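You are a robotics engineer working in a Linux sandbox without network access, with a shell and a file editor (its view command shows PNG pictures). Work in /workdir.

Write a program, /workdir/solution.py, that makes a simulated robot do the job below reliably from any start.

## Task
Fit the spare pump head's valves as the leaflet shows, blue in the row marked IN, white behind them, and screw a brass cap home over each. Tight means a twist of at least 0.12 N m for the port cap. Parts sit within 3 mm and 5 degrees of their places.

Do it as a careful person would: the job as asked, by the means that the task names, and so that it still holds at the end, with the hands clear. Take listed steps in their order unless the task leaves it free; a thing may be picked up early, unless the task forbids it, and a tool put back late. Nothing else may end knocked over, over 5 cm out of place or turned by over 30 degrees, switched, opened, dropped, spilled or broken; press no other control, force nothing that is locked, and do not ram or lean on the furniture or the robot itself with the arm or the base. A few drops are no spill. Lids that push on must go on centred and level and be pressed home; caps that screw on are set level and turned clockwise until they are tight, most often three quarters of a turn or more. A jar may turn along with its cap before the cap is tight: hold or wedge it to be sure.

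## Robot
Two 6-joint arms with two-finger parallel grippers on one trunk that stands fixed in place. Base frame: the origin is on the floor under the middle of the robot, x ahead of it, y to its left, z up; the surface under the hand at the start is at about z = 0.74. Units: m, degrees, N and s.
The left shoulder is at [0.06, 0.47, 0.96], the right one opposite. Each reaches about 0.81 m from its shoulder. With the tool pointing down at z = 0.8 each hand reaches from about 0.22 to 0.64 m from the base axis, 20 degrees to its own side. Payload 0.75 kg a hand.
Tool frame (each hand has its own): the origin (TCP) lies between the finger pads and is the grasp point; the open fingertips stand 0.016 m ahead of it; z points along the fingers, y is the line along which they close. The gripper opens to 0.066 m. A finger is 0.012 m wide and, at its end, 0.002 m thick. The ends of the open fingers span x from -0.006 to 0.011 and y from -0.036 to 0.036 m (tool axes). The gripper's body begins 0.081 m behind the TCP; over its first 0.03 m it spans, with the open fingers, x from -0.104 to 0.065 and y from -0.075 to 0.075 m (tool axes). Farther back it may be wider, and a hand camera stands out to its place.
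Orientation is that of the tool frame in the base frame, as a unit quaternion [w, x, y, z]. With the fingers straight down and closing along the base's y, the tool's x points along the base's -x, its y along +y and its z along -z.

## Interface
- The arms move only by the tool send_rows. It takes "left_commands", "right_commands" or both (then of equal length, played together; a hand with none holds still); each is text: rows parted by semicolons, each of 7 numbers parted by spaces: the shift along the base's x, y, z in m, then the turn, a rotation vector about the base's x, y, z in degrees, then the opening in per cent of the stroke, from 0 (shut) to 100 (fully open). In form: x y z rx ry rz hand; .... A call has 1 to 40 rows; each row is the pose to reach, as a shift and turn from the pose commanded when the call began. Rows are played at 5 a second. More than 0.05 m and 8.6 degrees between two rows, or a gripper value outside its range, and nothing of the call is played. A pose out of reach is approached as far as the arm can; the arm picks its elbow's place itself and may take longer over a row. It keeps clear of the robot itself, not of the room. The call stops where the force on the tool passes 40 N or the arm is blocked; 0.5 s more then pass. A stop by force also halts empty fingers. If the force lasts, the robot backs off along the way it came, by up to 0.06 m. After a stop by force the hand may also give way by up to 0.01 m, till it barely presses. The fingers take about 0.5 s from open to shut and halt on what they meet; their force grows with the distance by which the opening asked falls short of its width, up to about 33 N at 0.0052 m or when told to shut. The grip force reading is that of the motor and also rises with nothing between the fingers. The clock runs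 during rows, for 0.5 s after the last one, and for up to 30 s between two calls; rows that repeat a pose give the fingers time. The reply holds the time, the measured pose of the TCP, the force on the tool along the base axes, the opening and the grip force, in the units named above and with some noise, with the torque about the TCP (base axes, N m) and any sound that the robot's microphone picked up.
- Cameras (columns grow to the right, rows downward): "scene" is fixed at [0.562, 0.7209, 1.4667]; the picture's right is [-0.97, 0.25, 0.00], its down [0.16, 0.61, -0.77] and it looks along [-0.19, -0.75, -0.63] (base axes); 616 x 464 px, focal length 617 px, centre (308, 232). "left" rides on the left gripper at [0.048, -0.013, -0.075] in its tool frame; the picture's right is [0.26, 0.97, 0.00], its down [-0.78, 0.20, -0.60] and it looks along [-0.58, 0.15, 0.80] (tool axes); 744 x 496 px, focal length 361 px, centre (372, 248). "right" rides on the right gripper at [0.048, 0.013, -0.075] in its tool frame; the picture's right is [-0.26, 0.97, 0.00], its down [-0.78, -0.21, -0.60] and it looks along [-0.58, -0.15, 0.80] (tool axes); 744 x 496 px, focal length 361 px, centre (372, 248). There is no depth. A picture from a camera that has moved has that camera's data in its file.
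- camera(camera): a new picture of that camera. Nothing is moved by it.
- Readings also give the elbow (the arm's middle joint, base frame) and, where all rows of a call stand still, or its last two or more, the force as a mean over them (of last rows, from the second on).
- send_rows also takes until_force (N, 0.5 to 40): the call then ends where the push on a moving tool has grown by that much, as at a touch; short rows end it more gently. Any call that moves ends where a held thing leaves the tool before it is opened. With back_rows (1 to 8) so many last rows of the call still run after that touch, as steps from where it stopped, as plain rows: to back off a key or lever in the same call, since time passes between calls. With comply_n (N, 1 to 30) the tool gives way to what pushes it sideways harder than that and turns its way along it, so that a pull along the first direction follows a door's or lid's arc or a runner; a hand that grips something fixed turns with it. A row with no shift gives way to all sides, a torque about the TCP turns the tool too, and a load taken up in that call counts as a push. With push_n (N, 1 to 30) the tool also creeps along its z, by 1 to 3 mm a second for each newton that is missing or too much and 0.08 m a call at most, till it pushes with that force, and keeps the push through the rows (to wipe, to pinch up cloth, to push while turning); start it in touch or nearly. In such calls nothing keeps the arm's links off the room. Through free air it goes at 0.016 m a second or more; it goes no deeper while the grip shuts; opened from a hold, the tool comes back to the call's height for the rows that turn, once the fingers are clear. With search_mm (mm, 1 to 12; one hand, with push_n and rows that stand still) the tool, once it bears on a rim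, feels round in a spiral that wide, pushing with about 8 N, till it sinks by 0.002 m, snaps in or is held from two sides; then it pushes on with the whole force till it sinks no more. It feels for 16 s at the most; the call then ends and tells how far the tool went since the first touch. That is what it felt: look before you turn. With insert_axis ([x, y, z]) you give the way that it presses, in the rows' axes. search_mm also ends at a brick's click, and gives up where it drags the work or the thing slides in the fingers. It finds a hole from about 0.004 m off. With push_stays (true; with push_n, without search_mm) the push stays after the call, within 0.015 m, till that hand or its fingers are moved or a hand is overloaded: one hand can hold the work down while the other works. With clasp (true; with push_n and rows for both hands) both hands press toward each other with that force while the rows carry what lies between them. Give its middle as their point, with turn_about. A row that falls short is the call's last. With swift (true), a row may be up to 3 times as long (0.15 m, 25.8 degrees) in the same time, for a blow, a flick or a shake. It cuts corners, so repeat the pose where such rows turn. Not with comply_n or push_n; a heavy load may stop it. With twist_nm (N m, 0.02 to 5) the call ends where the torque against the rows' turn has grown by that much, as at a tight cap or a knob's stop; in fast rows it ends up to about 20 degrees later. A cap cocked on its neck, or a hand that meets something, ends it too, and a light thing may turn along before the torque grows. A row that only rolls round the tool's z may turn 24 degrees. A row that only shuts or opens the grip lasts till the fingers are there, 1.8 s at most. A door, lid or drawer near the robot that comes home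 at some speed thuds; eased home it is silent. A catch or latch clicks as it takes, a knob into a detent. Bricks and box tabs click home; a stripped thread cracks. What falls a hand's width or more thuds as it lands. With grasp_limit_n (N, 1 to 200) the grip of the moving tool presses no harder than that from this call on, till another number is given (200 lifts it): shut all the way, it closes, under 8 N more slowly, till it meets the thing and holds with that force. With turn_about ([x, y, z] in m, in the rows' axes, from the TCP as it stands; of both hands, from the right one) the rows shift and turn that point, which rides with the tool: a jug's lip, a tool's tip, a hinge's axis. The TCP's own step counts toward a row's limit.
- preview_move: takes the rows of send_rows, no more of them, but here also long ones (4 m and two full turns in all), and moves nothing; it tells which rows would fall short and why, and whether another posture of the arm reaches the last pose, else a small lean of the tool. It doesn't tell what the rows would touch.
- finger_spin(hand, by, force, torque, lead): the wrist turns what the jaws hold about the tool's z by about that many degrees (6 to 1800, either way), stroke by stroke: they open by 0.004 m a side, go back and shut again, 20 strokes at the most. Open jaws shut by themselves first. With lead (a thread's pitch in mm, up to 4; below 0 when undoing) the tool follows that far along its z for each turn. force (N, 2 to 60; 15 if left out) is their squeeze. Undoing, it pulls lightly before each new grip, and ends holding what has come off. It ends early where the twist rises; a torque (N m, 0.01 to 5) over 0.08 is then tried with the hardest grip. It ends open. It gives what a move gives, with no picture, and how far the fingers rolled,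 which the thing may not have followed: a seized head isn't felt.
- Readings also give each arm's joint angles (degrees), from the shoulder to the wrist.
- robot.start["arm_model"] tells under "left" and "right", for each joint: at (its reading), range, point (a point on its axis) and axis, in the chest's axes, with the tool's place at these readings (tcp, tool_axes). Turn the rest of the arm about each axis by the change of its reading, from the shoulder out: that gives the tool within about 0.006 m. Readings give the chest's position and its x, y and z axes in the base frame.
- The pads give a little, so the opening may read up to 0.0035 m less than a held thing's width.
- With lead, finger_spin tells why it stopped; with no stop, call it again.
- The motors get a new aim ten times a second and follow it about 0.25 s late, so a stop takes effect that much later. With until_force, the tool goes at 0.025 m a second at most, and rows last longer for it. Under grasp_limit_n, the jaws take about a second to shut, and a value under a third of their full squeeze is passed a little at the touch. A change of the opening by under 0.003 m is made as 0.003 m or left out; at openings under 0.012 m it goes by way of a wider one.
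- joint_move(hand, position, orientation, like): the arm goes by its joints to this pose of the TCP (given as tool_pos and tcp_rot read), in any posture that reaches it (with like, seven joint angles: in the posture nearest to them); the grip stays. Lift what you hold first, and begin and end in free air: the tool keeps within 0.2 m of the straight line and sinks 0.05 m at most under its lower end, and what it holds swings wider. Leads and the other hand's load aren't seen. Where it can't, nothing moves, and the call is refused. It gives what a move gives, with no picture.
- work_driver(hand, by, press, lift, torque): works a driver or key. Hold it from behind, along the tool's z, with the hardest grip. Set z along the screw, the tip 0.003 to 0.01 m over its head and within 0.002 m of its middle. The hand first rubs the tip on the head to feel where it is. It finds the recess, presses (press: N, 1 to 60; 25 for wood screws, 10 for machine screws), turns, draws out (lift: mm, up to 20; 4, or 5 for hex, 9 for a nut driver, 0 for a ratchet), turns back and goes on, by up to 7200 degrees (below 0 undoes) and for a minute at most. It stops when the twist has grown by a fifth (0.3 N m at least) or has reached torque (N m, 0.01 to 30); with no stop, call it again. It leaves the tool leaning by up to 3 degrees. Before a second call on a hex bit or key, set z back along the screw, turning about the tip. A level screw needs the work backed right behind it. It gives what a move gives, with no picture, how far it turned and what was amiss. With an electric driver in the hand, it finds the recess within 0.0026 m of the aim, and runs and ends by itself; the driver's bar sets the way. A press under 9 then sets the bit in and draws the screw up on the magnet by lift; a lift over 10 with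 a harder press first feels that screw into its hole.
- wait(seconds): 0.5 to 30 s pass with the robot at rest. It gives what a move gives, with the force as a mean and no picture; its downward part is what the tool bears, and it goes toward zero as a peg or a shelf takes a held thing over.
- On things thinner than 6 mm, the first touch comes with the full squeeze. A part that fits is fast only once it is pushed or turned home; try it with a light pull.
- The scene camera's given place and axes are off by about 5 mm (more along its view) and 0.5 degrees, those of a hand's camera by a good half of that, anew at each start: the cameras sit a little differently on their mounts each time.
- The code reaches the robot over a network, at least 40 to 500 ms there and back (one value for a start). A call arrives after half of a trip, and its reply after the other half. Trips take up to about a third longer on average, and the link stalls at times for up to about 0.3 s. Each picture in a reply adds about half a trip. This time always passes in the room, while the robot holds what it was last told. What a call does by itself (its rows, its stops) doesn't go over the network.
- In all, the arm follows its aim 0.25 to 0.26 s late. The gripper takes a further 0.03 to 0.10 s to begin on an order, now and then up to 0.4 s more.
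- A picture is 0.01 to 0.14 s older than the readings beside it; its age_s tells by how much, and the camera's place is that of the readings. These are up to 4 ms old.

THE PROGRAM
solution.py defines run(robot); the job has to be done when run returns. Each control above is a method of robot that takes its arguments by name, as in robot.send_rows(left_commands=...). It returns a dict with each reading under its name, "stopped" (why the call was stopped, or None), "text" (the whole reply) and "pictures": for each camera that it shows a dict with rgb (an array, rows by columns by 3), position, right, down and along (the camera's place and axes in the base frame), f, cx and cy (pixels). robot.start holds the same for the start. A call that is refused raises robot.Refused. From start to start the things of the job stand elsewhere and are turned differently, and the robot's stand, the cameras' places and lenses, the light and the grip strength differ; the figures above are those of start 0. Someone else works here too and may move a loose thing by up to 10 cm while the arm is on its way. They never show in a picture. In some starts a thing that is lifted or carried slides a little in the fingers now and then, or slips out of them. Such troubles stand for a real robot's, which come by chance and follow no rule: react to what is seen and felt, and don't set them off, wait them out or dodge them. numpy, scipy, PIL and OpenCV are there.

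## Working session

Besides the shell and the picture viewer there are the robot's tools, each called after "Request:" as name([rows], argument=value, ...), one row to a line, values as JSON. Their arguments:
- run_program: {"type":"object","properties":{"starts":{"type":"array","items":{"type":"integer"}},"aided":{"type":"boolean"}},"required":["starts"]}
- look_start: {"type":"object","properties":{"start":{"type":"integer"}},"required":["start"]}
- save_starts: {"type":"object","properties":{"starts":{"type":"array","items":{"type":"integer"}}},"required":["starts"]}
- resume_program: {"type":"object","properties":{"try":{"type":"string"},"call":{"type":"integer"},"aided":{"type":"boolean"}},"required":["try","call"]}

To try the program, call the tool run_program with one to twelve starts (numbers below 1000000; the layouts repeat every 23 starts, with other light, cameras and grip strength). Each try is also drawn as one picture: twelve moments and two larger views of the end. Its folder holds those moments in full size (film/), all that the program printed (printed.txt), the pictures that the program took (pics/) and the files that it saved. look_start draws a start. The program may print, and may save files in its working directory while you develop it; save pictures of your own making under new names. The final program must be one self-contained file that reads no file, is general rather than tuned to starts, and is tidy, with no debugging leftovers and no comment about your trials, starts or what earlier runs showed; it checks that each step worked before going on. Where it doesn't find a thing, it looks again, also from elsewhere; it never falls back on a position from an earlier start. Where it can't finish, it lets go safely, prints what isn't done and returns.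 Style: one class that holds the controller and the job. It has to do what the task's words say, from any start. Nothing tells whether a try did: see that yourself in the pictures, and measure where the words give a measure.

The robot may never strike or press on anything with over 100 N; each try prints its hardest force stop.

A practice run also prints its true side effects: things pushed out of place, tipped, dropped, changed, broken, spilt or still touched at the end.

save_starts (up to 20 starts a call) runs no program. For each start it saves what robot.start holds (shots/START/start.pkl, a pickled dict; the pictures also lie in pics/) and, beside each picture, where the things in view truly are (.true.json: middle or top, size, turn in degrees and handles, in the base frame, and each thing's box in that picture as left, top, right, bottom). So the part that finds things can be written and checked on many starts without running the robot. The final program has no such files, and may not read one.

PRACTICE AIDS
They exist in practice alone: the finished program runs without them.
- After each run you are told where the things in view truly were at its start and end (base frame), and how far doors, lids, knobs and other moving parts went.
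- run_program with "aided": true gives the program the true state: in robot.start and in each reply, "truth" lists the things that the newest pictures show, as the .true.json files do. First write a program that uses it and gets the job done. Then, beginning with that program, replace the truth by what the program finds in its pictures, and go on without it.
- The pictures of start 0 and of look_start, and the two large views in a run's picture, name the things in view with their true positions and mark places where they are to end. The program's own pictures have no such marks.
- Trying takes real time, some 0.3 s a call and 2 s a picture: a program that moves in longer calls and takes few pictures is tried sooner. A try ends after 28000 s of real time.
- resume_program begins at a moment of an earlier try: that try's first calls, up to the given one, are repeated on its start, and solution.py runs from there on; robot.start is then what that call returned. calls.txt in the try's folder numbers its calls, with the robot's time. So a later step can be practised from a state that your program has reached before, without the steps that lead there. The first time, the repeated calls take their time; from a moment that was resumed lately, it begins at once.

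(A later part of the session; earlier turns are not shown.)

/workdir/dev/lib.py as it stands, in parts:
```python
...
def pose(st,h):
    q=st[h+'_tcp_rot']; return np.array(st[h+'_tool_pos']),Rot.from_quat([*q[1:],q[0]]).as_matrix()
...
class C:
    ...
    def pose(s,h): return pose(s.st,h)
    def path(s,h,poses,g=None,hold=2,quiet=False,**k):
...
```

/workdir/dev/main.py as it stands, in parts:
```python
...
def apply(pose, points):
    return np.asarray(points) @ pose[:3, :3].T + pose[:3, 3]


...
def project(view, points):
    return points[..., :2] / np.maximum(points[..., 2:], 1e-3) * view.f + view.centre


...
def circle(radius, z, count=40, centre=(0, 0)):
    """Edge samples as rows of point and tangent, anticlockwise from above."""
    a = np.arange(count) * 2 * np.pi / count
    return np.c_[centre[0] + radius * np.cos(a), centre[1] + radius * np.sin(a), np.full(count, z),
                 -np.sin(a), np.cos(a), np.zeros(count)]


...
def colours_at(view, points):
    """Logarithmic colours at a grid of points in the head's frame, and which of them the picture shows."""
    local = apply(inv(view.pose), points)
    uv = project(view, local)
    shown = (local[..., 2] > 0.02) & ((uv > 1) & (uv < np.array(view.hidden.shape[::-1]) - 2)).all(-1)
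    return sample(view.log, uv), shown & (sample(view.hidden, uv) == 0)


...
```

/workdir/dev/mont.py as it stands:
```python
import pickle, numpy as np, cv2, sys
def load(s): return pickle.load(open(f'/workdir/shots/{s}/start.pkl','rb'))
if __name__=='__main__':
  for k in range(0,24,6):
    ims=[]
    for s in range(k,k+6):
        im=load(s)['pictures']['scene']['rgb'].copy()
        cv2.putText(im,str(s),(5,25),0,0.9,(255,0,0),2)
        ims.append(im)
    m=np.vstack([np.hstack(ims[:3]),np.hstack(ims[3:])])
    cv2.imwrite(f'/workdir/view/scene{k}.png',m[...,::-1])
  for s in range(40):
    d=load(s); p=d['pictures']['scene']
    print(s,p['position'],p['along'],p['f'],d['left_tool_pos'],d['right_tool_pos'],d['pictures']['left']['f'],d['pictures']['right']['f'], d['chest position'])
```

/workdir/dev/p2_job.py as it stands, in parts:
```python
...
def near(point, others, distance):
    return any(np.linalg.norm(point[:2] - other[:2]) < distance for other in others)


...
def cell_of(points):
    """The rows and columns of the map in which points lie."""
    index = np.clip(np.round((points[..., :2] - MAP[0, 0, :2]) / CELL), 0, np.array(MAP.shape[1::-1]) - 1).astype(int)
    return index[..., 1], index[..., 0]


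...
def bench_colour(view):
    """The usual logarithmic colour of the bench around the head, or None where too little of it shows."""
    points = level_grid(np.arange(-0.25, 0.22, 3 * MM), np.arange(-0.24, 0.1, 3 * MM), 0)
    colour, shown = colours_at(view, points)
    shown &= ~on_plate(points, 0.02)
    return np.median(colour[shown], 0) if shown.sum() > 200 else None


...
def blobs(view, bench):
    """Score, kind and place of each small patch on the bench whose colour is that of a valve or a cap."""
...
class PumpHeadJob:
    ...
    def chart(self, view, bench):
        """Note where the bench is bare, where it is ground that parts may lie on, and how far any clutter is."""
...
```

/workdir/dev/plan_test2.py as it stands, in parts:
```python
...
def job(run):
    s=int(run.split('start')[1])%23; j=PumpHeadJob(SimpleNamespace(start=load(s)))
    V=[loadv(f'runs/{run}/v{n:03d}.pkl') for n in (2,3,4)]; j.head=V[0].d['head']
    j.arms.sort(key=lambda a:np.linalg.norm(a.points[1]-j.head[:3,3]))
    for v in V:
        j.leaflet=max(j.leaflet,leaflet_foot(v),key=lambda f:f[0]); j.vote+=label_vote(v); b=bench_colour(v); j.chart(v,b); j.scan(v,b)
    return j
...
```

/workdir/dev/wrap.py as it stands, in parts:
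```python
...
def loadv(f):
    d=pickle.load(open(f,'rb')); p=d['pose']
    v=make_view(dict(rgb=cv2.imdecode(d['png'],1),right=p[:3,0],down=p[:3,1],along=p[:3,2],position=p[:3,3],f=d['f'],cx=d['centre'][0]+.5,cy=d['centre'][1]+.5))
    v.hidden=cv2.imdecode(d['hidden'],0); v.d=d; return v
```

```bash
cd /workdir && cat > dev/e1.py <<'E'
import sys; sys.path.insert(0,'/workdir/dev')
from plan_test2 import *
run='027_start61'; j=job(run); j.seen,j.bare=np.zeros((2,*MAP.shape[:2]),bool); T=np.array([.1887,-.0741,.01]); ims=[]
for n in range(90,115):
    v=loadv(f'runs/{run}/v{n:03d}.pkl')
    if v.pose[2,3]<.22: continue
    b=bench_colour(v); b=b if b is not None else last; last=b
    j.chart(v,b); uv=project(v,apply(inv(v.pose),T)); ok=colours_at(v,T[None,None])[1][0,0]
    print(n,uv.round(),ok,[(round(float(s),2),k.name) for s,k,p in blobs(v,b) if near(p,[T],.02)],'ground',j.ground[cell_of(T)])
    if ok:
        im=cv2.getRectSubPix(v.rgb,(100,100),tuple(map(float,uv))); ims.append(cv2.resize(im,None,fx=2,fy=2)[...,::-1])
m=np.zeros(MAP.shape,'u1'); m[j.ground]=(0,90,0); m[j.bare&j.ground]=(0,200,0); m[j.clearance==0]=(0,0,255); cv2.circle(m,tuple(int(x) for x in cell_of(T)[::-1]),4,(255,255,255),1)
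cv2.imwrite('view/a.png',np.hstack(ims[:4]+[cv2.resize(m[::-1],(236,200))]))
E
python3 dev/e1.py
```

```text
91 [100.0 -31.0] False [] ground False
92 [122.0 101.0] True [] ground True
93 [23.0 -239.0] False [] ground True
94 [88.0 143.0] False [] ground True
100 [-737.0 -1421.0] False [] ground True
101 [233.0 44.0] True [] ground True
103 [190.0 -154.0] False [] ground True
104 [-610.0 -858.0] False [] ground True
106 [-216.0 -289.0] False [] ground True
107 [-163.0 -97.0] False [] ground True
109 [247.0 173.0] False [] ground True
110 [96.0 212.0] False [] ground True[ WARN:0@17.544] global loadsave.cpp:1063 imwrite_ Unsupported depth image for selected encoder is fallbacked to CV_8U.
```

View /workdir/view/a.png

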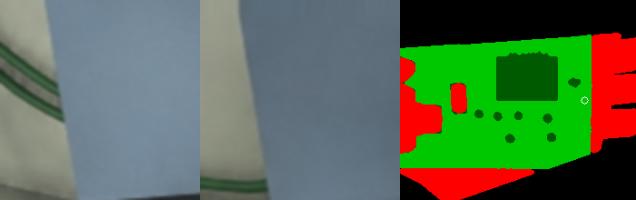

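```bash
cd /workdir && awk '$1>=492 && $1<=514' runs/027_start61/log.txt | grep -v "miss\|sight\|False" | cut -c1-140 | head -30; grep -B8 "DROP white" runs/027_start61/log.txt | grep -E "PLAN|tip" | cut -c1-100; python3 - <<'E'
import cv2,numpy as np,pickle
ims=[cv2.imdecode(pickle.load(open(f'runs/027_start61/v{n:03d}.pkl','rb'))['png'],1)[...,::-1] for n in (91,93)]
cv2.imwrite('view/a.png',np.hstack(ims))
E
```

```text
 492 #309    l  17 tip [166.5 -219.7 83.1] h-27.5 t33.1 w65.7 F [7.1 -7.2 -4.0] Tz 0.14
 492 #310   look 114
 492 #310 SURVEYED 7 ['white valve']
 492 #310 CHECKPOINT white valve[4, 5]
 492 #310 PLAN left white valve [141.9 -16.6] port 5 tilt 27.0 pick 77 place 61 cost 0.16
 498 #311    l  16 tip [135.5 -50.5 85.7] h77.2 t27.0 w29.7 F [-6.7 10.5 0.7] Tz 0.02
 498 #312   look 115
 498 #312   fit valve True 0.68 155 [142.9 -16.4 0.5] yaw -0.0 lean 0.2 moved [0.2 0.0 -0.0 0.9 0.2 0.5]
 501 #313    l  4 tip [142.0 -17.7 22.1] h77.3 t27.0 w29.7 F [-6.4 10.4 2.4] Tz -0.06
 501 #314   look 116
 501 #314   fit valve True 0.63 151 [143.1 -16.7 1.1] yaw -0.0 lean 0.3 moved [0.2 -0.2 -0.0 0.2 -0.3 1.1]
 502 #315    l  1 tip [143.7 -16.5 21.2] h76.9 t27.1 w29.7 F [-7.1 11.6 2.6] Tz -0.03
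 503 #316    l  0 tip [143.7 -16.5 21.2] h76.9 t26.7 w13.5 F [-7.7 11.5 3.1] Tz 0.0
 503 #317   look 117
 503 #317   fit valve True 0.65 112 [143.5 -16.8 1.3] yaw 77.1 lean 0.1 moved [0.1 -0.1 0.0 0.0 -0.4 0.2]
 506 #318    l  8 tip [48.0 24.1 67.3] h60.9 t26.3 w13.2 F [-8.6 7.7 0.9] Tz -0.02
 506 #319   look 118
 506 #319   fit edges True 0.62 111 [47.4 23.8 66.9] yaw 60.9 lean 0.1 moved [0.1 -0.1 -0.0 -0.1 0.1 0.0]
 506 #319   fit edges True 0.64 111 [47.3 23.5 67.2] yaw 60.9 lean 0.6 moved [0.3 -0.5 -0.0 -0.4 0.0 0.3]
 508 #320    l  1 tip [47.8 25.9 63.0] h61.0 t26.8 w13.2 F [0.9 -0.8 1.8] Tz -0.02
 508 #321    l  1 tip [47.9 25.5 62.3] h60.9 t26.7 w13.2 F [8.7 -8.0 -3.1] Tz 0.04
 510 #322    l  4 tip [48.5 25.0 44.8] h61.2 t26.8 w13.2 F [1.5 -3.0 1.8] Tz -0.06
 512 #323    l  0 tip [48.0 24.9 44.4] h61.0 t26.7 w18.3 F [1.2 -0.9 0.7] Tz 0.01
 513 #324    l  3 tip [37.4 9.5 86.5] h61.0 t27.0 w18.3 F [12.7 -11.7 -2.7] Tz -0.03
 513 #325   look 119
 513 #325   fit visib True 0.70 84 [47.8 24.9 20.6] yaw 0.0 lean 1.2 moved [1.2 0.0 0.0 -0.2 -0.1 0.6]
 513 #325 CHECKPOINT white valve[4]
 514 #326    l  0 tip [37.2 8.1 86.2] h61.1 t27.1 w18.3 F [12.4 -12.3 -2.2] Tz -0.05
 381 #251    l  1 tip [135.4 -64.3 20.6] h87.0 t24.0 w30.6 F [-4.4 8.9 2.6] Tz 0.01
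 382 #252    l  0 tip [135.2 -64.7 20.5] h87.1 t23.8 w13.5 F [-5.5 10.9 3.0] Tz 0.02
```

View /workdir/view/a.png

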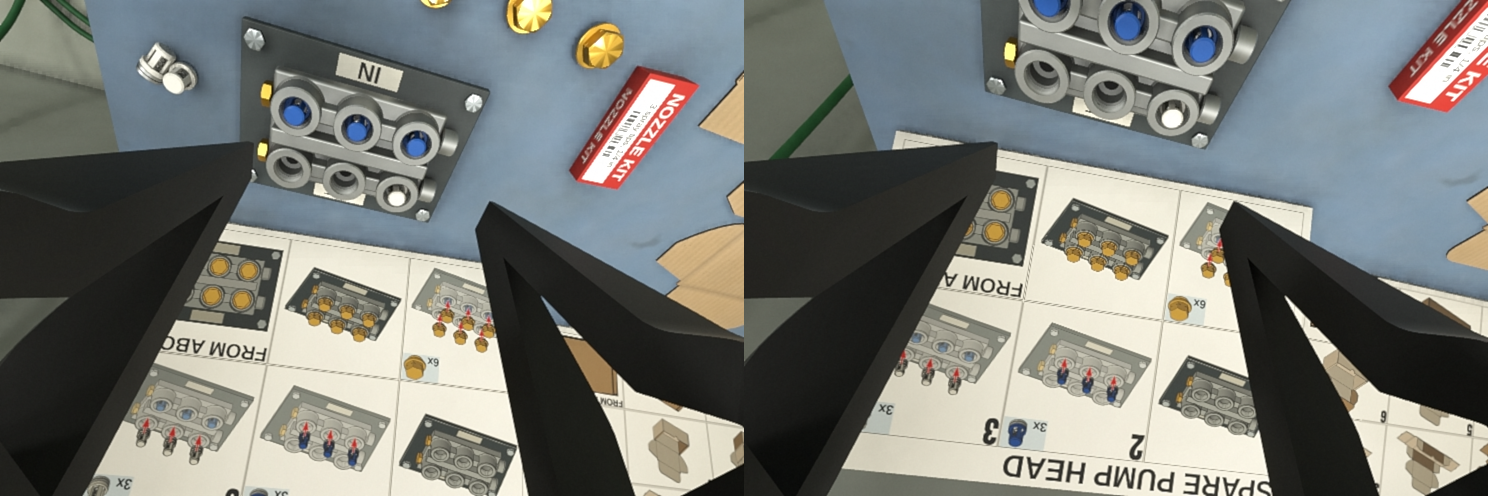

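```bash
cd /workdir && ls dev && wc dev/p1_vision.py dev/p2_job.py dev/main.py
```

```text
__pycache__
a1.py
a2.py
build.py
c1.py
c2.py
c3.py
c4.py
c5.py
cal1.py
cal2.pkl
cal2.py
cal3.pkl
cal3.py
cal4.py
capstat.py
ctl.py
ctx.sh
d0.pkl
d0.py
d1.py
d2.py
d3.py
dbg.py
e1.py
ev.sh
exp.py
f1.py
f2.py
g1.py
g2.py
g3.py
g4.py
good_025.py
h1.py
h2.py
h3.py
h4.py
heads.pkl
j1.py
kin.py
l1.py
lib.py
m.py
main.py
mont.py
mt.py
mt2.py
old_p1.py
old_p2.py
p1_vision.py
p2_job.py
pair.py
plan_test.py
plan_test2.py
poses5.pkl
t1.py
td.py
tight.py
travel_test.py
truth.py
tt2.py
tumb.pkl
unused.py
vis.py
wrap.py
z.py
   411   2704  19561 dev/p1_vision.py
  1152   7765  61154 dev/p2_job.py
  1563  10469  80715 dev/main.py
  3126  20938 161430 total
```

```bash
cd /workdir && cat dev/p2_job.py
```

```text
# A part is held at "hold" above its base when it stands and at "waist" when it has fallen. It comes to rest at one
# of the leans in "rests", and "tips" are the greatest leans from which it surely falls to each but the last.
Kind = namedtuple("Kind", "name outline fallen body rests tips radius height hold waist width opening seat")
BLUE = Kind("blue valve", valve_outline, fallen_valve_outline, VALVE_BODY, (0, 100, 180), (28, 146),
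            *np.array([10, 26, 20, 17, 13.5, 30, 20]) * MM)
WHITE = BLUE._replace(name="white valve")
CAP = Kind("cap", cap_outline, fallen_cap_outline, CAP_BODY, (0, 57, 108, 180), (26, 66, 122),
           *np.array([15, 22, 15, 8, 21, 37, 33]) * MM)
CAP_RESTS, PITCH, STROKE = 37.8 * MM, 1.5 * MM, 60
TURNING_GRIP = 20

JOINTS = [0, 1, 3, 4, 5, 6]
WIDE, SLACK = 66 * MM, 7 * MM
TIP, WRIST = np.array([3, 0, 15.5]) * MM, np.array([0, 0, -0.2])
GAZE = np.array([-0.037, 0, 0.244])
MOUNT = np.array([[0.2561, -0.7757, -0.5767, 0.0482], [0.9667, 0.2055, 0.1528, -0.01274],
                  [0, -0.5966, 0.8026, -0.0746], [0, 0, 0, 1]])
ROBOT_FRONT = 0.166
SAFE = 0.085
SURVEY = [(-0.03, 0), (-0.12, 0), (0.06, 0), (-0.21, 0), (0.13, 0), (-0.07, -0.12), (0.03, -0.12), (0.03, 0.12),
          (-0.07, 0.12), (-0.17, 0.12), (-0.17, -0.12), (-0.29, 0)]
TILTS, ALL_TILTS = np.arange(0, 52, 3.0)[:, None], np.arange(-39, 58, 3.0)[:, None]
TURNS = np.arange(-150, 151, 5.0)
CELL, CLUTTER_HEIGHT = 3 * MM, 22 * MM
MAP = level_grid(np.arange(-0.42, 0.36, CELL), np.arange(-0.4, 0.26, CELL), 0)
PATIENCE = 12

MODEL_SPREAD = np.r_[np.array([0.7, 1, 1, 2, 2, 3, 1.5, 2, 6, 6, 0.2, 0.2, 0.2]) * RAD, [1 * MM] * 3,
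                     0.012, 0.012, 0.003, 1 * RAD, [0.1 * RAD] * 3, [0.4 * MM] * 3]
AIM_SPREAD = np.array([0.7 * RAD] * 3 + [8 * MM] * 3)
LEAD_SPREAD = np.array([0.05, 0.15, 0.1, 0.05, 0.08, 0.05, 0.03, 0.3, 0.2, 0.05, 0.1, 0.03]) * RAD
REST_SPREAD = np.array([0.15 * RAD] * 3 + [0.8 * MM] * 3)


class Setback(Exception):
    """A step did not work out."""


def wrap(angle, period=360):
    return (angle + period / 2) % period - period / 2


def yaw_of(pose):
    return np.degrees(np.arctan2(pose[1, 0], pose[0, 0]))


def lean_of(pose):
    return np.degrees(np.arccos(np.clip(pose[2, 2], -1, 1)))


def standing(point, yaw=0):
    return frame((0, 0, yaw * RAD), point)


def middle_of(part):
    return apply(part.pose, part.kind.height / 2 * UP)


def near(point, others, distance):
    return any(np.linalg.norm(point[:2] - other[:2]) < distance for other in others)


def tool_axes(heading, tilt):
    """The tool's x, y and z as rows, leaning towards a heading with the jaws level. Arrays broadcast."""
    h, t = np.broadcast_arrays(np.radians(heading), np.radians(tilt))
    y = np.stack([-np.sin(h), np.cos(h), 0 * h], -1)
    z = np.stack([np.sin(t) * np.cos(h), np.sin(t) * np.sin(h), -np.cos(t)], -1)
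    return np.stack([np.cross(y, z), y, z], -2)


def tool_pose(point, heading, tilt):
    pose = np.eye(4)
    pose[:3, :3] = tool_axes(heading, tilt).T
    pose[:3, 3] = point - pose[:3, :3] @ TIP
    return pose


def stance_of(pose):
    heading = np.arctan2(-pose[0, 1], pose[1, 1])
    tilt = np.arctan2(pose[:2, 2] @ [np.cos(heading), np.sin(heading)], -pose[2, 2])
    return apply(pose, TIP), heading / RAD, tilt / RAD


def backed_off(point, heading, tilt):
    """The place at travelling height from which the tool comes to a point along its own axis."""
    along = tool_axes(heading, tilt)[..., 2, :]
    return point + along * (SAFE - point[2]) / along[..., 2:]


def line(a, b, pace=0.03, swing=7.6):
    """Poses in even steps from a, which is left out, to b."""
    turn, shift = twist_of(inv(a) @ b)[:3], b[:3, 3] - a[:3, 3]
    count = int(max(np.linalg.norm(shift) / pace, np.linalg.norm(turn) / (swing * RAD))) + 1
    return [frame(shift=shift * share) @ a @ frame(turn * share) for share in np.arange(1, count + 1) / count]


def hand_points(opening):
    """Points on the outside of the fingers, the camera and the gripper's body, in the tool's frame."""
    finger = np.array([[-1.8, 0, 15.5], [7.9, 0, 15.5], [-1.8, 2.5, 15.5], [7.9, 2.5, 15.5], [-7, 9, 0], [11, 9, 0],
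                       [-13, 15, -15], [14, 15, -15], [-19, 22, -32], [18, 22, -32], [-29, 25, -58], [31, 25, -58]])
    body = np.array([[62, 8, -64], [62, 24, -64], [70, 24, -81], [32, 78, -76], [-32, 78, -76], [30, 75, -125],
                     [-30, 75, -125], [-104, 25, -76], [-108, 25, -111]])
    half = np.vstack([finger * MM + [0, opening / 2, 0], body * MM])
    return np.vstack([half, half * [1, -1, 1]])


def excess(value, easy, limit):
    """Nothing up to an easy value, then a cost that grows steeply and is 1 at the limit."""
    return np.maximum((value - easy) / (limit - easy), 0) ** 4


def on_plate(points, margin=0.0):
    return (np.abs(points[..., :2]) < PLATE + margin).all(-1)


def behind_head(points, eye):
    """Which points of a grid the pump head, with all its caps on, may hide from the eye."""
    hidden = [behind(points.reshape(-1, 3), eye, port, 26 * MM, 0, 56 * MM) for port in PORTS]
    return np.any(hidden, 0).reshape(points.shape[:-1]) | on_plate(points, 5 * MM)


def cell_of(points):
    """The rows and columns of the map in which points lie."""
    index = np.clip(np.round((points[..., :2] - MAP[0, 0, :2]) / CELL), 0, np.array(MAP.shape[1::-1]) - 1).astype(int)
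    return index[..., 1], index[..., 0]


def morph(mask, operation, radius):
    disc = cv2.getStructuringElement(cv2.MORPH_ELLIPSE, (2 * round(radius / CELL) + 1,) * 2)
    return cv2.morphologyEx(mask.astype(np.uint8), operation, disc) > 0


def bench_colour(view):
    """The usual logarithmic colour of the bench around the head, or None where too little of it shows."""
    points = level_grid(np.arange(-0.25, 0.22, 3 * MM), np.arange(-0.24, 0.1, 3 * MM), 0)
    colour, shown = colours_at(view, points)
    shown &= ~on_plate(points, 0.02)
    return np.median(colour[shown], 0) if shown.sum() > 200 else None


def tints(colour, bench):
    """Where colours look like each kind of part, and where like the bench (None)."""
    red, green, blue = np.moveaxis(colour - bench, -1, 0)
    warmth = red - blue
    return {None: (np.abs(warmth) < 0.11) & (red < 0.4), BLUE: warmth < -0.2,
            WHITE: (warmth > 0.12) & (warmth < 0.45) & (green > -0.3),
            CAP: (warmth > 0.45) & (green - blue > warmth / 2)}


def colour_masks(view, points, bench):
    """The tints of a grid of points, and which of the points are shown."""
    colour, shown = colours_at(view, points)
    return {kind: mask & shown for kind, mask in tints(colour, bench).items()}, shown


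def blobs(view, bench):
    """Score, kind and place of each small patch on the bench whose colour is that of a valve or a cap."""
    cell = 1.5 * MM
    points = level_grid(np.arange(-0.42, 0.36, cell), np.arange(-0.4, 0.26, cell), 14 * MM)
    masks, shown = colour_masks(view, points, bench)
    rho = np.hypot(*np.mgrid[-22:23, -22:23]) * cell
    found = []
    for kind in (BLUE, WHITE, CAP):
        disc, ring = rho < 0.9 * kind.radius, np.abs(rho - kind.radius - 11 * MM) < 3 * MM
        inside = masked_mean(masks[kind], disc)
        around = masked_mean(masks[None], ring) / (masked_mean(shown, ring) + 0.01)
        score = cv2.GaussianBlur(inside * around, (0, 0), 2)
        peaks = (score == ndimage.maximum_filter(score, 19)) & (inside > 0.35) & (around > 0.45)
        found += [(value, kind, point) for value, point in zip(score[peaks], points[peaks])]
    return found


def blobs_on_head(view, before, bench, filled):
    """Like blobs, for what lies loose on the head and was not there in an earlier view from the same place."""
    cell = 1.5 * MM
    points = level_grid(np.arange(-0.13, 0.13, cell), np.arange(-0.11, 0.11, cell), 34 * MM)
    (colour, shown), (earlier, known) = colours_at(view, points), colours_at(before, points)
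    change = cv2.GaussianBlur(colour - earlier, (0, 0), 1.5)
    fresh = shown & known & (np.abs(change - np.median(change, (0, 1))).max(2) > 0.2)
    for port, kind in filled.items():
        fresh &= ~behind(points.reshape(-1, 3), view.pose[:3, 3], PORTS[port], kind.radius + 3 * MM, 34 * MM,
                         kind.seat + kind.height + 4 * MM).reshape(fresh.shape)
    masks, found = tints(colour, bench), []
    for kind in (BLUE, WHITE, CAP):
        score = cv2.GaussianBlur((masks[kind] & fresh).astype(np.float32), (0, 0), 0.5 * kind.radius / cell)
        peaks = (score == ndimage.maximum_filter(score, 19)) & (score > 0.25)
        found += [(value, kind, point) for value, point in zip(score[peaks], points[peaks])]
    return found


def looks_like(view, bench, kind, place):
    """Whether a part that stands here would have its own colour and the bench around it."""
    steps = np.arange(-0.06, 0.06, 1.5 * MM)
    points = level_grid(place[0] + steps, place[1] + steps, 0)
    masks, shown = colour_masks(view, points, bench)
    core, body, halo = (behind(points.reshape(-1, 3), view.pose[:3, 3], place, kind.radius + grow, 0,
                               kind.height + grow).reshape(shown.shape) for grow in (-3 * MM, 2 * MM, 7 * MM))
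    brassy = kind is WHITE and masks[CAP][body].mean() > 0.1
    return masks[kind][core].mean() > 0.35 and masks[None][halo & ~body].mean() > 0.45 and not brassy


def likely_poses(kind, point, eye):
    """The ways in which a part may lie on the bench or on the head, if its middle is seen towards a point."""
    for height in np.array([12, 21, 34, 48]) * MM:
        middle = point + (eye - point) * (height - point[2]) / (eye[2] - point[2])
        on_head = range(0, 181, 20) if on_plate(middle, 10 * MM) else ()
        for lean in kind.rests if height < 15 * MM else on_head:
            for heading in range(0, 360 if lean % 180 else 60, 15):
                yield standing(middle, heading) @ frame((0, lean * RAD, 0)) @ standing(-kind.height / 2 * UP, 30)


def size_up(view, bench, kind, point):
    """Find a part near a point, however it lies. The fit's cover tells how much of its colour it explains."""
    cell, reach = 0.7 * MM, 18
    crop = close_up(view, point, 56, cell)
    masks, glare = tints(crop.log, bench), crop.log.min(2) > 5.4
    tint = (np.where(masks[kind], 1, 0.6 * glare - 0.2) - 0.8 * masks[None]) * (crop.hidden == 0)
    tint = (tint / (np.pi * (kind.radius / cell) ** 2)).astype(np.float32)
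    maps = np.pad(oriented_edges(crop.log.mean(2)) * (crop.hidden == 0), ((0, 0), (reach, reach), (reach, reach)))
    maps = np.lib.stride_tricks.sliding_window_view(maps, (2 * reach + 1,) * 2, (1, 2))
    found = []
    for pose in likely_poses(kind, point, view.pose[:3, 3]):
        pose = inv(view.pose) @ pose
        _, _, uv, normal = in_picture(crop, kind.fallen(inv(pose)[:3, 3]), pose)
        if len(uv) >= 40:
            u, v = np.round(uv).astype(int).T
            shape = silhouette(crop, kind.body, pose)[reach:-reach, reach:-reach]
            votes = cv2.matchTemplate(tint, shape, cv2.TM_CCORR) + 2.5 * maps[direction_bin(normal), v, u].mean(0)
            peak = np.array(np.unravel_index(votes.argmax(), votes.shape))[::-1] - reach
            found.append((votes.max(), frame(shift=np.r_[peak * pose[2, 3] / crop.f, 0]) @ pose))
    fits = [SimpleNamespace(pose=standing(point), share=0, cover=0)]
    for _, pose in sorted(found, key=lambda item: -item[0])[:12]:
        for spin in (0, 30) if kind is CAP else (0,):
            fit = fit_outline(view, kind.fallen, pose @ standing(0 * UP, spin), [8 * RAD] * 3 + [3 * MM] * 3)
            cover = (silhouette(crop, kind.body, fit.pose) * tint).sum()
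            fits.append(SimpleNamespace(pose=view.pose @ fit.pose, share=fit.share, cover=cover))
    return max(fits, key=lambda fit: fit.share + 0.5 * fit.cover)


class PumpHeadJob:
    """The controller of both arms and the job that it does."""

    def __init__(self, robot):
        self.robot = robot
        self.reply = robot.start
        self.head = standing(BENCH_HEIGHT * UP)
        self.leaflet = (0, None, None)
        self.vote = 0
        self.first_views = []
        self.seen, self.bare = np.zeros((2, *MAP.shape[:2]), bool)
        self.ground, self.clearance = self.bare, np.ones(MAP.shape[:2])
        self.parts = []
        self.doubted = []
        self.filled = {}
        self.tight = set()
        self.pending = None
        self.patience = PATIENCE
        self.arms = [self.make_arm("left", 1), self.make_arm("right", -1)]
        self.busy = None

    # ---- The arms' model

    def make_arm(self, name, side):
        start = self.robot.start
        model = start["arm_model"][name]
        chest, tool = np.eye(4), np.eye(4)
        chest[:3] = np.vstack([start["chest axes"], start["chest position"]]).T
        tool[:3] = np.vstack([model["tool_axes"], model["tcp"]]).T
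        axes = np.array(model["axis"])[JOINTS] @ chest[:3, :3].T
        points = apply(chest, np.array(model["point"])[JOINTS])
        mount = np.diag([1, side, 1, 1]) @ MOUNT @ np.diag([side, 1, 1, 1])
        arm = SimpleNamespace(
            name=name, side=side, zero=np.radians(model["at"])[JOINTS], points=points,
            axes=axes / np.linalg.norm(axes, axis=1, keepdims=True), tool=nudge(twist_of(chest @ tool)),
            links=np.linalg.norm(np.diff(points[[1, 2, 4]], axis=0), axis=1), mount=nudge(twist_of(mount)),
            errors=np.zeros(26), doubt=np.diag(MODEL_SPREAD ** 2), sighted=False,
            leads=np.zeros(12), lead_doubt=np.diag(np.r_[AIM_SPREAD, LEAD_SPREAD] ** 2), opening=WIDE, held=None,
            load=None, taken=None, bench=None)
        self.read(arm)
        arm.aim = arm.reading
        return arm

    @staticmethod
    def chain(arm, q):
        """The tool's pose in the base frame at these joint angles, with the joints' axes and a point on each."""
        pose, axes, points = np.eye(4), [], []
        for axis, point, angle in zip(arm.axes, arm.points, q - arm.zero):
            axes.append(pose[:3, :3] @ axis)
            points.append(pose[:3, :3] @ point + pose[:3, 3])
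            joint = frame(axis * angle)
            joint[:3, 3] = point - joint[:3, :3] @ point
            pose = pose @ joint
        return pose @ arm.tool, np.array(axes), np.array(points)

    def levers(self, arm, q):
        """The lever of the hand's weight about each joint."""
        pose, axes, points = self.chain(arm, q)
        arms = apply(pose, [0, 0, -0.1]) - points
        return arms[:, 0] * axes[:, 1] - arms[:, 1] * axes[:, 0]

    def jacobian(self, arm, q):
        """The tool's turn and shift in its own axes for each joint."""
        pose, axes, points = self.chain(arm, q)
        return np.hstack([axes @ pose[:3, :3], np.cross(axes, pose[:3, 3] - points) @ pose[:3, :3]]).T

    def true_pose(self, arm, q=None, errors=None):
        """Where the tool truly is when the motors read q.

        The errors are: six joint offsets, four joints' bending under weight, the tool's own offset, the head's
< truncated lines 312-861 >
...= standing(part.pose[:3, 3], heading)
        if abs(arm.width - kind.width) > 2.5 * MM or not self.refind(self.observe(arm), part, 3, 12, height=0.5):
            raise Setback(f"the jaws did not close squarely on a {kind.name}")
        self.take(arm, part)

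    def seize(self, part, plan):
        """Take a part by its waist, however it lies."""
        arm, kind, heading, tilt = plan.arm, part.kind, plan.heading, plan.tilt
        along = tool_axes(heading, tilt)[2]

        def grasp():
            waist = apply(part.pose, kind.waist * UP)
            floor = RIM if waist[2] > 32 * MM else 8 * MM * on_plate(waist)
            point = waist + 4.5 * MM * along
            return np.r_[point[:2], max(point[2], floor + (1.5 + 5 * abs(np.sin(tilt * RAD))) * MM)]

        def track(doubt, reach):
            pivot = standing(middle_of(part), heading)
            spread = [8, 3, 6, doubt, doubt, 1]
            fit = self.measure_about(self.observe(arm), kind.fallen, part.pose, pivot, spread, reach)
            if fit.share > 0.4:
                part.pose = fit.pose

        self.use(arm)
        self.travel(arm, backed_off(grasp(), heading, tilt), heading, tilt, kind.opening + SLACK)
        track(4, 20)
        self.move(arm, tool_pose(grasp() - 12 * MM * along, heading, tilt), 0.02)
        track(3, 16)
        self.settle(arm, tool_pose(grasp(), heading, tilt))
        self.grip(arm, 0, grasp_limit_n=200)
        if arm.width < kind.width - 3 * MM:
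            raise Setback(f"the jaws missed a {kind.name}")
        track(3, 16)
        self.take(arm, part)

    def set_down(self, arm):
        """Put the held part on a free spot of the bench, as upright as the arm can get it, and draw back."""
        part, axis = arm.load, (tool_pose(0 * UP, 0, 0) @ arm.held)[:3, 2]
        spot, heading, tilt = self.landings(arm, part.kind, [np.arctan2(axis[0], axis[2]) / RAD])[1][0]
        tool = tool_pose(0 * UP, heading, tilt)
        lowest = min(surface(part.kind.body, tool @ arm.held)[..., 2].min(), apply(tool, hand_points(0))[:, 2].min())
        self.travel(arm, spot + (12 * MM - lowest) * UP, heading, tilt)
        self.observe(arm)
        self.move(arm, tool_pose(spot - (2 * MM + lowest) * UP, heading, tilt), 0.003, touching=True)
        self.grip(arm, part.kind.opening + SLACK)
        part.pose, part.ready, arm.load = self.true_pose(arm) @ arm.held, False, None
        self.parts.append(part)
        self.move(arm, tool_pose(backed_off(spot, heading, tilt), heading, tilt))

    def shift(self, part):
        """Move a part that has fallen over, or stands badly, to a free spot."""
        self.patience -= 1
        plan = self.plan_shift(part)
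        if plan.strain > 9:
            raise Setback(f"a {part.kind.name} lies where the hands cannot take it")
        self.seize(part, plan)
        self.set_down(plan.arm)

    def rescue(self, part):
        """Look at a part that may have fallen over, and set it right if it has."""
        arm = self.hover(middle_of(part))
        if arm is None or not self.examine(arm, self.observe(arm), part):
            self.parts = [other for other in self.parts if other is not part]
            raise Setback(f"a {part.kind.name} is not where it was left")
        if not part.ready:
            self.shift(part)

    # ---- Fitting parts

    @staticmethod
    def carrying(arm, base, heading):
        """The tool's pose that has the held part upright with its base at a point."""
        tool = inv(arm.held)
        return standing(base, heading - stance_of(tool)[1]) @ tool

    def check_hold(self, arm):
        """Sight the head and measure the held part again, which may have slid down or swung about the fingertips."""
        kind, view, tool = arm.load.kind, self.observe(arm), self.true_pose(arm)
        pivot = standing(*stance_of(tool)[:2])
        firm, slid = (self.measure_about(view, kind.outline, tool @ arm.held, pivot, spread, reach) for spread, reach in
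                      (([0.3, 0.5, 0.3, 0.3, 0.3, 0.3], 3), ([0.7, 3, 0.7, 0.6, 0.4, 3], 24)))
        if slid.score > firm.score + 12:
            arm.held = inv(tool) @ slid.pose
        width, held = arm.taken
        askew = abs(arm.width - width) > 2.5 * MM or lean_of(inv(held) @ arm.held) > 10
        if askew or max(firm.share, slid.share) < 0.35:
            raise Setback(f"a {kind.name} is no longer held as it was")

    def fit_valve(self, plan):
        """Lower the held valve into its pocket and let go just above the floor, with the fingertips above the rim."""
        arm, kind, port, heading = plan.arm, plan.part.kind, PORTS[plan.port], plan.place
        for outwards in np.array([-0.6, -0.6, -1.8, 0.6, -2.8]) * MM:
            spot = apply(standing(port, self.bearing(arm, port)), [outwards, 0, 0])
            self.raise_over(arm, spot + (RIM + 12 * MM) * UP, heading)
            self.settle(arm, self.carrying(arm, spot + (RIM + 3 * MM) * UP, heading), upright=3 * MM)
            corner = apply(inv(arm.held), hand_points(kind.width))[:, 2].min()
            depth = np.clip(RIM + 1.5 * MM - corner, kind.seat + 2 * MM, kind.seat + 6 * MM)
            self.move(arm, self.carrying(arm, spot + depth * UP, heading), 0.005, touching=True)
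            if (self.true_pose(arm) @ arm.held)[2, 3] < kind.seat + 7.5 * MM:
                self.grip(arm, kind.width + 5 * MM)
                arm.load = None
                return
        raise Setback(f"a {kind.name} does not go into its pocket")

    def raise_over(self, arm, base, heading):
        """Bring the held part's base to a point above a port and check the hold."""
        pose = self.carrying(arm, base, heading)
        if near(apply(self.true_pose(arm), TIP), [apply(pose, TIP)], 10 * MM):
            self.move(arm, pose, 0.008)
        else:
            self.travel(arm, *stance_of(pose))
        self.check_hold(arm)

    def check_valve(self, plan):
        """See whether a valve sits on the floor of its pocket; one that stands proud is pressed down."""
        arm, kind, port, heading, tilt = plan.arm, plan.part.kind, PORTS[plan.port], plan.place, plan.tilt
        for height in np.array([5, 12, -2]) * MM:
            self.travel(arm, backed_off(port + (RIM + height) * UP, heading, min(tilt, 27)), heading, tilt,
                        max(arm.opening, kind.width + 5 * MM))
            fit = self.measure(self.observe(arm), in_port(kind.outline, kind.seat), standing(port + kind.seat * UP),
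                               [3, 3, 0.1, 0.7, 0.7, 4], 20)
            if fit.found and abs(fit.pose[2, 3] - kind.seat) < 2.5 * MM:
                self.filled[plan.port], self.patience = kind, PATIENCE
                return True
            if fit.found and fit.pose[2, 3] > kind.seat:
                top = apply(standing(port, heading), [3 * MM, 0, kind.seat + kind.height])
                self.travel(arm, top + 18 * MM * UP, heading, tilt, 0)
                self.move(arm, tool_pose(top, heading, tilt), 0.003, touching=True)
        return False

    def sweep(self, arm, plan, height, start, end):
        """Tool poses that turn about a port from one angle of the stroke to another, clockwise as it grows."""
        angles = np.linspace(start, end, int(abs(end - start) / 7.6) + 2)[1:]
        return [self.carrying(arm, PORTS[plan.port] + height * UP, plan.place + STROKE / 2 - angle) for angle in angles]

    def set_cap(self, plan):
        """Set the held cap level on its port, over the valve's top, and give it the first stroke."""
        arm, heading = plan.arm, plan.place + STROKE / 2
        for outwards in np.array([-0.3, -0.8, 0.8, -1.8, 1.8, -2.8, 2.8, 0]) * MM:
            spot = apply(standing(PORTS[plan.port], heading), [outwards, 0, 0])
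            self.raise_over(arm, spot + (RIM + 15 * MM) * UP, heading)
            self.settle(arm, self.carrying(arm, spot + (RIM + 9 * MM) * UP, heading), 0.9 * MM, 2 * MM)
            self.move(arm, self.carrying(arm, spot + (CAP_RESTS - 3 * MM) * UP, heading), 0.003, touching=True)
            if arm.width > 5 * MM and (self.true_pose(arm) @ arm.held)[2, 3] < CAP_RESTS + 1.3 * MM:
                arm.load, self.filled[plan.port] = None, CAP
                self.follow(arm, self.sweep(arm, plan, CAP_RESTS - 4 * MM, 0, STROKE), touching=True, twist_nm=0.25)
                return
        raise Setback("a cap does not go into its port")

    def measure_cap(self, arm, plan, heights):
        """The height of a level cap on a port and the angle of the stroke at which the jaws meet its flats."""
        view, heading = self.observe(arm), plan.place + STROKE / 2
        fits = [self.measure(view, in_port(cap_outline, height), standing(PORTS[plan.port] + height * UP, heading),
                             [1.5, 1.5, 8, 0.5, 0.5, 2], 8, (0, 20, 40)) for height in heights]
        fit = max(fits, key=lambda fit: fit.score)
        if fit.share > 0.42 and lean_of(fit.pose) < 4:
            return fit.pose[2, 3], (heading - yaw_of(fit.pose) + 15) % 60 - 15
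        return None

    def screw(self, plan):
        """Turn a cap stroke by stroke until it is down on the rim and has stopped the hand in two strokes running."""
        arm, height, angle, binds, unseen = plan.arm, CAP_RESTS, STROKE, 0, 0
        arm.held = inv(tool_pose(CAP.hold * UP, 0, plan.tilt))
        if arm.opening > 0:
            self.use(arm)
            point = PORTS[plan.port] + (height + CAP.hold) * UP
            self.travel(arm, point, plan.place - STROKE / 2, plan.tilt, CAP.opening)
        for stroke in range(45):
            self.follow(arm, self.sweep(arm, plan, height, angle, 0), CAP.opening)
            angle = 0
            if binds or unseen or stroke % 4 == 0:
                heights = [height] if stroke and not unseen else np.linspace(CAP.seat, CAP_RESTS, 3)
                found = self.measure_cap(arm, plan, heights)
                unseen = 0 if found else unseen + 1
                if unseen == 3 or binds == 6:
                    break
                height, phase = found or (height, 0)
                if found and binds >= 2 and height < CAP.seat + 0.9 * MM:
                    self.tight.add(plan.port)
                    self.patience = PATIENCE
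                    return
                if abs(phase) > 5:
                    self.follow(arm, self.sweep(arm, plan, height, 0, phase))
                    angle = phase
            press = 3 * MM if height > CAP_RESTS - 0.6 * MM else 1 * MM
            step, end, bound = 20 if height < CAP.seat + 0.7 * MM else 2 * STROKE, max(STROKE, angle + 25), False
            while angle < end and not bound:
                start, angle = angle, min(angle + step, end)
                stop = self.follow(arm, self.sweep(arm, plan, height - press, start, angle), 0, touching=True,
                                   twist_nm=0.25, grasp_limit_n=TURNING_GRIP)
                bound = bool(stop) or arm.width > 22.3 * MM
                height = max(height - PITCH * (angle - start) / 360, CAP.seat)
            binds = binds + 1 if bound else 0
            angle = wrap(plan.place + STROKE / 2 - stance_of(self.true_pose(arm))[1])
        if height > CAP_RESTS - 1 * MM:
            self.filled[plan.port] = BLUE if plan.port in self.row(BLUE) else WHITE
        raise Setback("a cap does not screw down level and tight")

    # ---- The job

    def transfer(self, kind, ports):
        plans = self.plan(kind, ports)
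        if not plans:
            self.patience -= 3
            raise Setback(f"a {kind.name} is missing")
        plan = plans[0] if kind is CAP else max(plans, key=lambda plan: plan.cost)
        if plan.cost > 11 or plan.cost > 3.5 and plan.cost > self.plan_shift(plan.part).strain + 3.5:
            self.shift(plan.part)
            return
        self.fetch(plan)
        self.pending = plan
        if kind is CAP:
            self.set_cap(plan)
            self.screw(plan)
        else:
            self.fit_valve(plan)
            if not self.check_valve(plan):
                raise Setback(f"a {kind.name} does not sit in its pocket")
        self.pending = None

    def let_go(self, arm):
        """Empty a hand without dropping anything, and draw it back."""
        self.grip(arm, arm.opening)
        if arm.load is not None and arm.width > 5 * MM:
            self.set_down(arm)
        arm.load = None
        if arm.opening < arm.width - 1 * MM:
            self.grip(arm, arm.width + 6 * MM)
        point, heading, tilt = stance_of(self.true_pose(arm))
        self.move(arm, tool_pose(np.r_[point[:2], max(point[2], SAFE)], heading, tilt), touching=True)

    def resume(self):
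        """Take up the work after a setback: a cap may be half screwed on, and a lost valve may have gone home."""
        arm, plan = self.busy, self.pending
        at_port = plan is not None and near(apply(self.true_pose(arm), TIP), [PORTS[plan.port]], 0.03)
        self.let_go(arm)
        if plan is not None and self.filled.get(plan.port) is CAP:
            self.grip(arm, CAP.opening)
            self.screw(plan)
        elif at_port and plan.part.kind is not CAP:
            self.check_valve(plan)
        self.pending = None

    def work(self):
        if self.busy is None:
            self.prepare()
        else:
            self.resume()
        if len(self.tight) < 6:
            self.survey()
        while len(self.tight) < 6 and self.patience > 0:
            fallen = [part for part in self.parts if not part.ready]
            if fallen:
                self.rescue(fallen[0])
            else:
                self.transfer(*self.jobs_left()[0])

    def jobs_left(self):
        """Each kind of part that is still to be fitted, in the leaflet's order, with the ports that lack it."""
        jobs = [(kind, [port for port in self.row(kind) if port not in self.filled]) for kind in (BLUE, WHITE)]
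        jobs.append((CAP, [port for port in self.row(CAP) if self.filled.get(port) is not CAP]))
        return [(kind, ports) for kind, ports in jobs if ports]

    def withdraw(self):
        self.let_go(self.busy)
        self.park(self.busy)

    def attempt(self, step):
        """Run a step. Returns whether it went through."""
        try:
            step()
        except (Setback, self.robot.Refused, ValueError, cv2.error) as trouble:
            print(f"Setback: {trouble}.")
            self.patience -= 1
            return False
        return True

    def run(self):
        while len(self.tight) < 6 and self.patience > 0:
            self.attempt(self.work)
        for _ in range(3):
            if self.busy is None or self.attempt(self.withdraw):
                break
        left = [f"{len(ports)} x {kind.name} to fit" for kind, ports in self.jobs_left()]
        if len(self.tight) < 6:
            print("Not done:", ", ".join(left + [f"{6 - len(self.tight)} x cap to tighten."]))
        else:
            print("All six valves are fitted and all six caps are tight.")


def run(robot):
    PumpHeadJob(robot).run()
```

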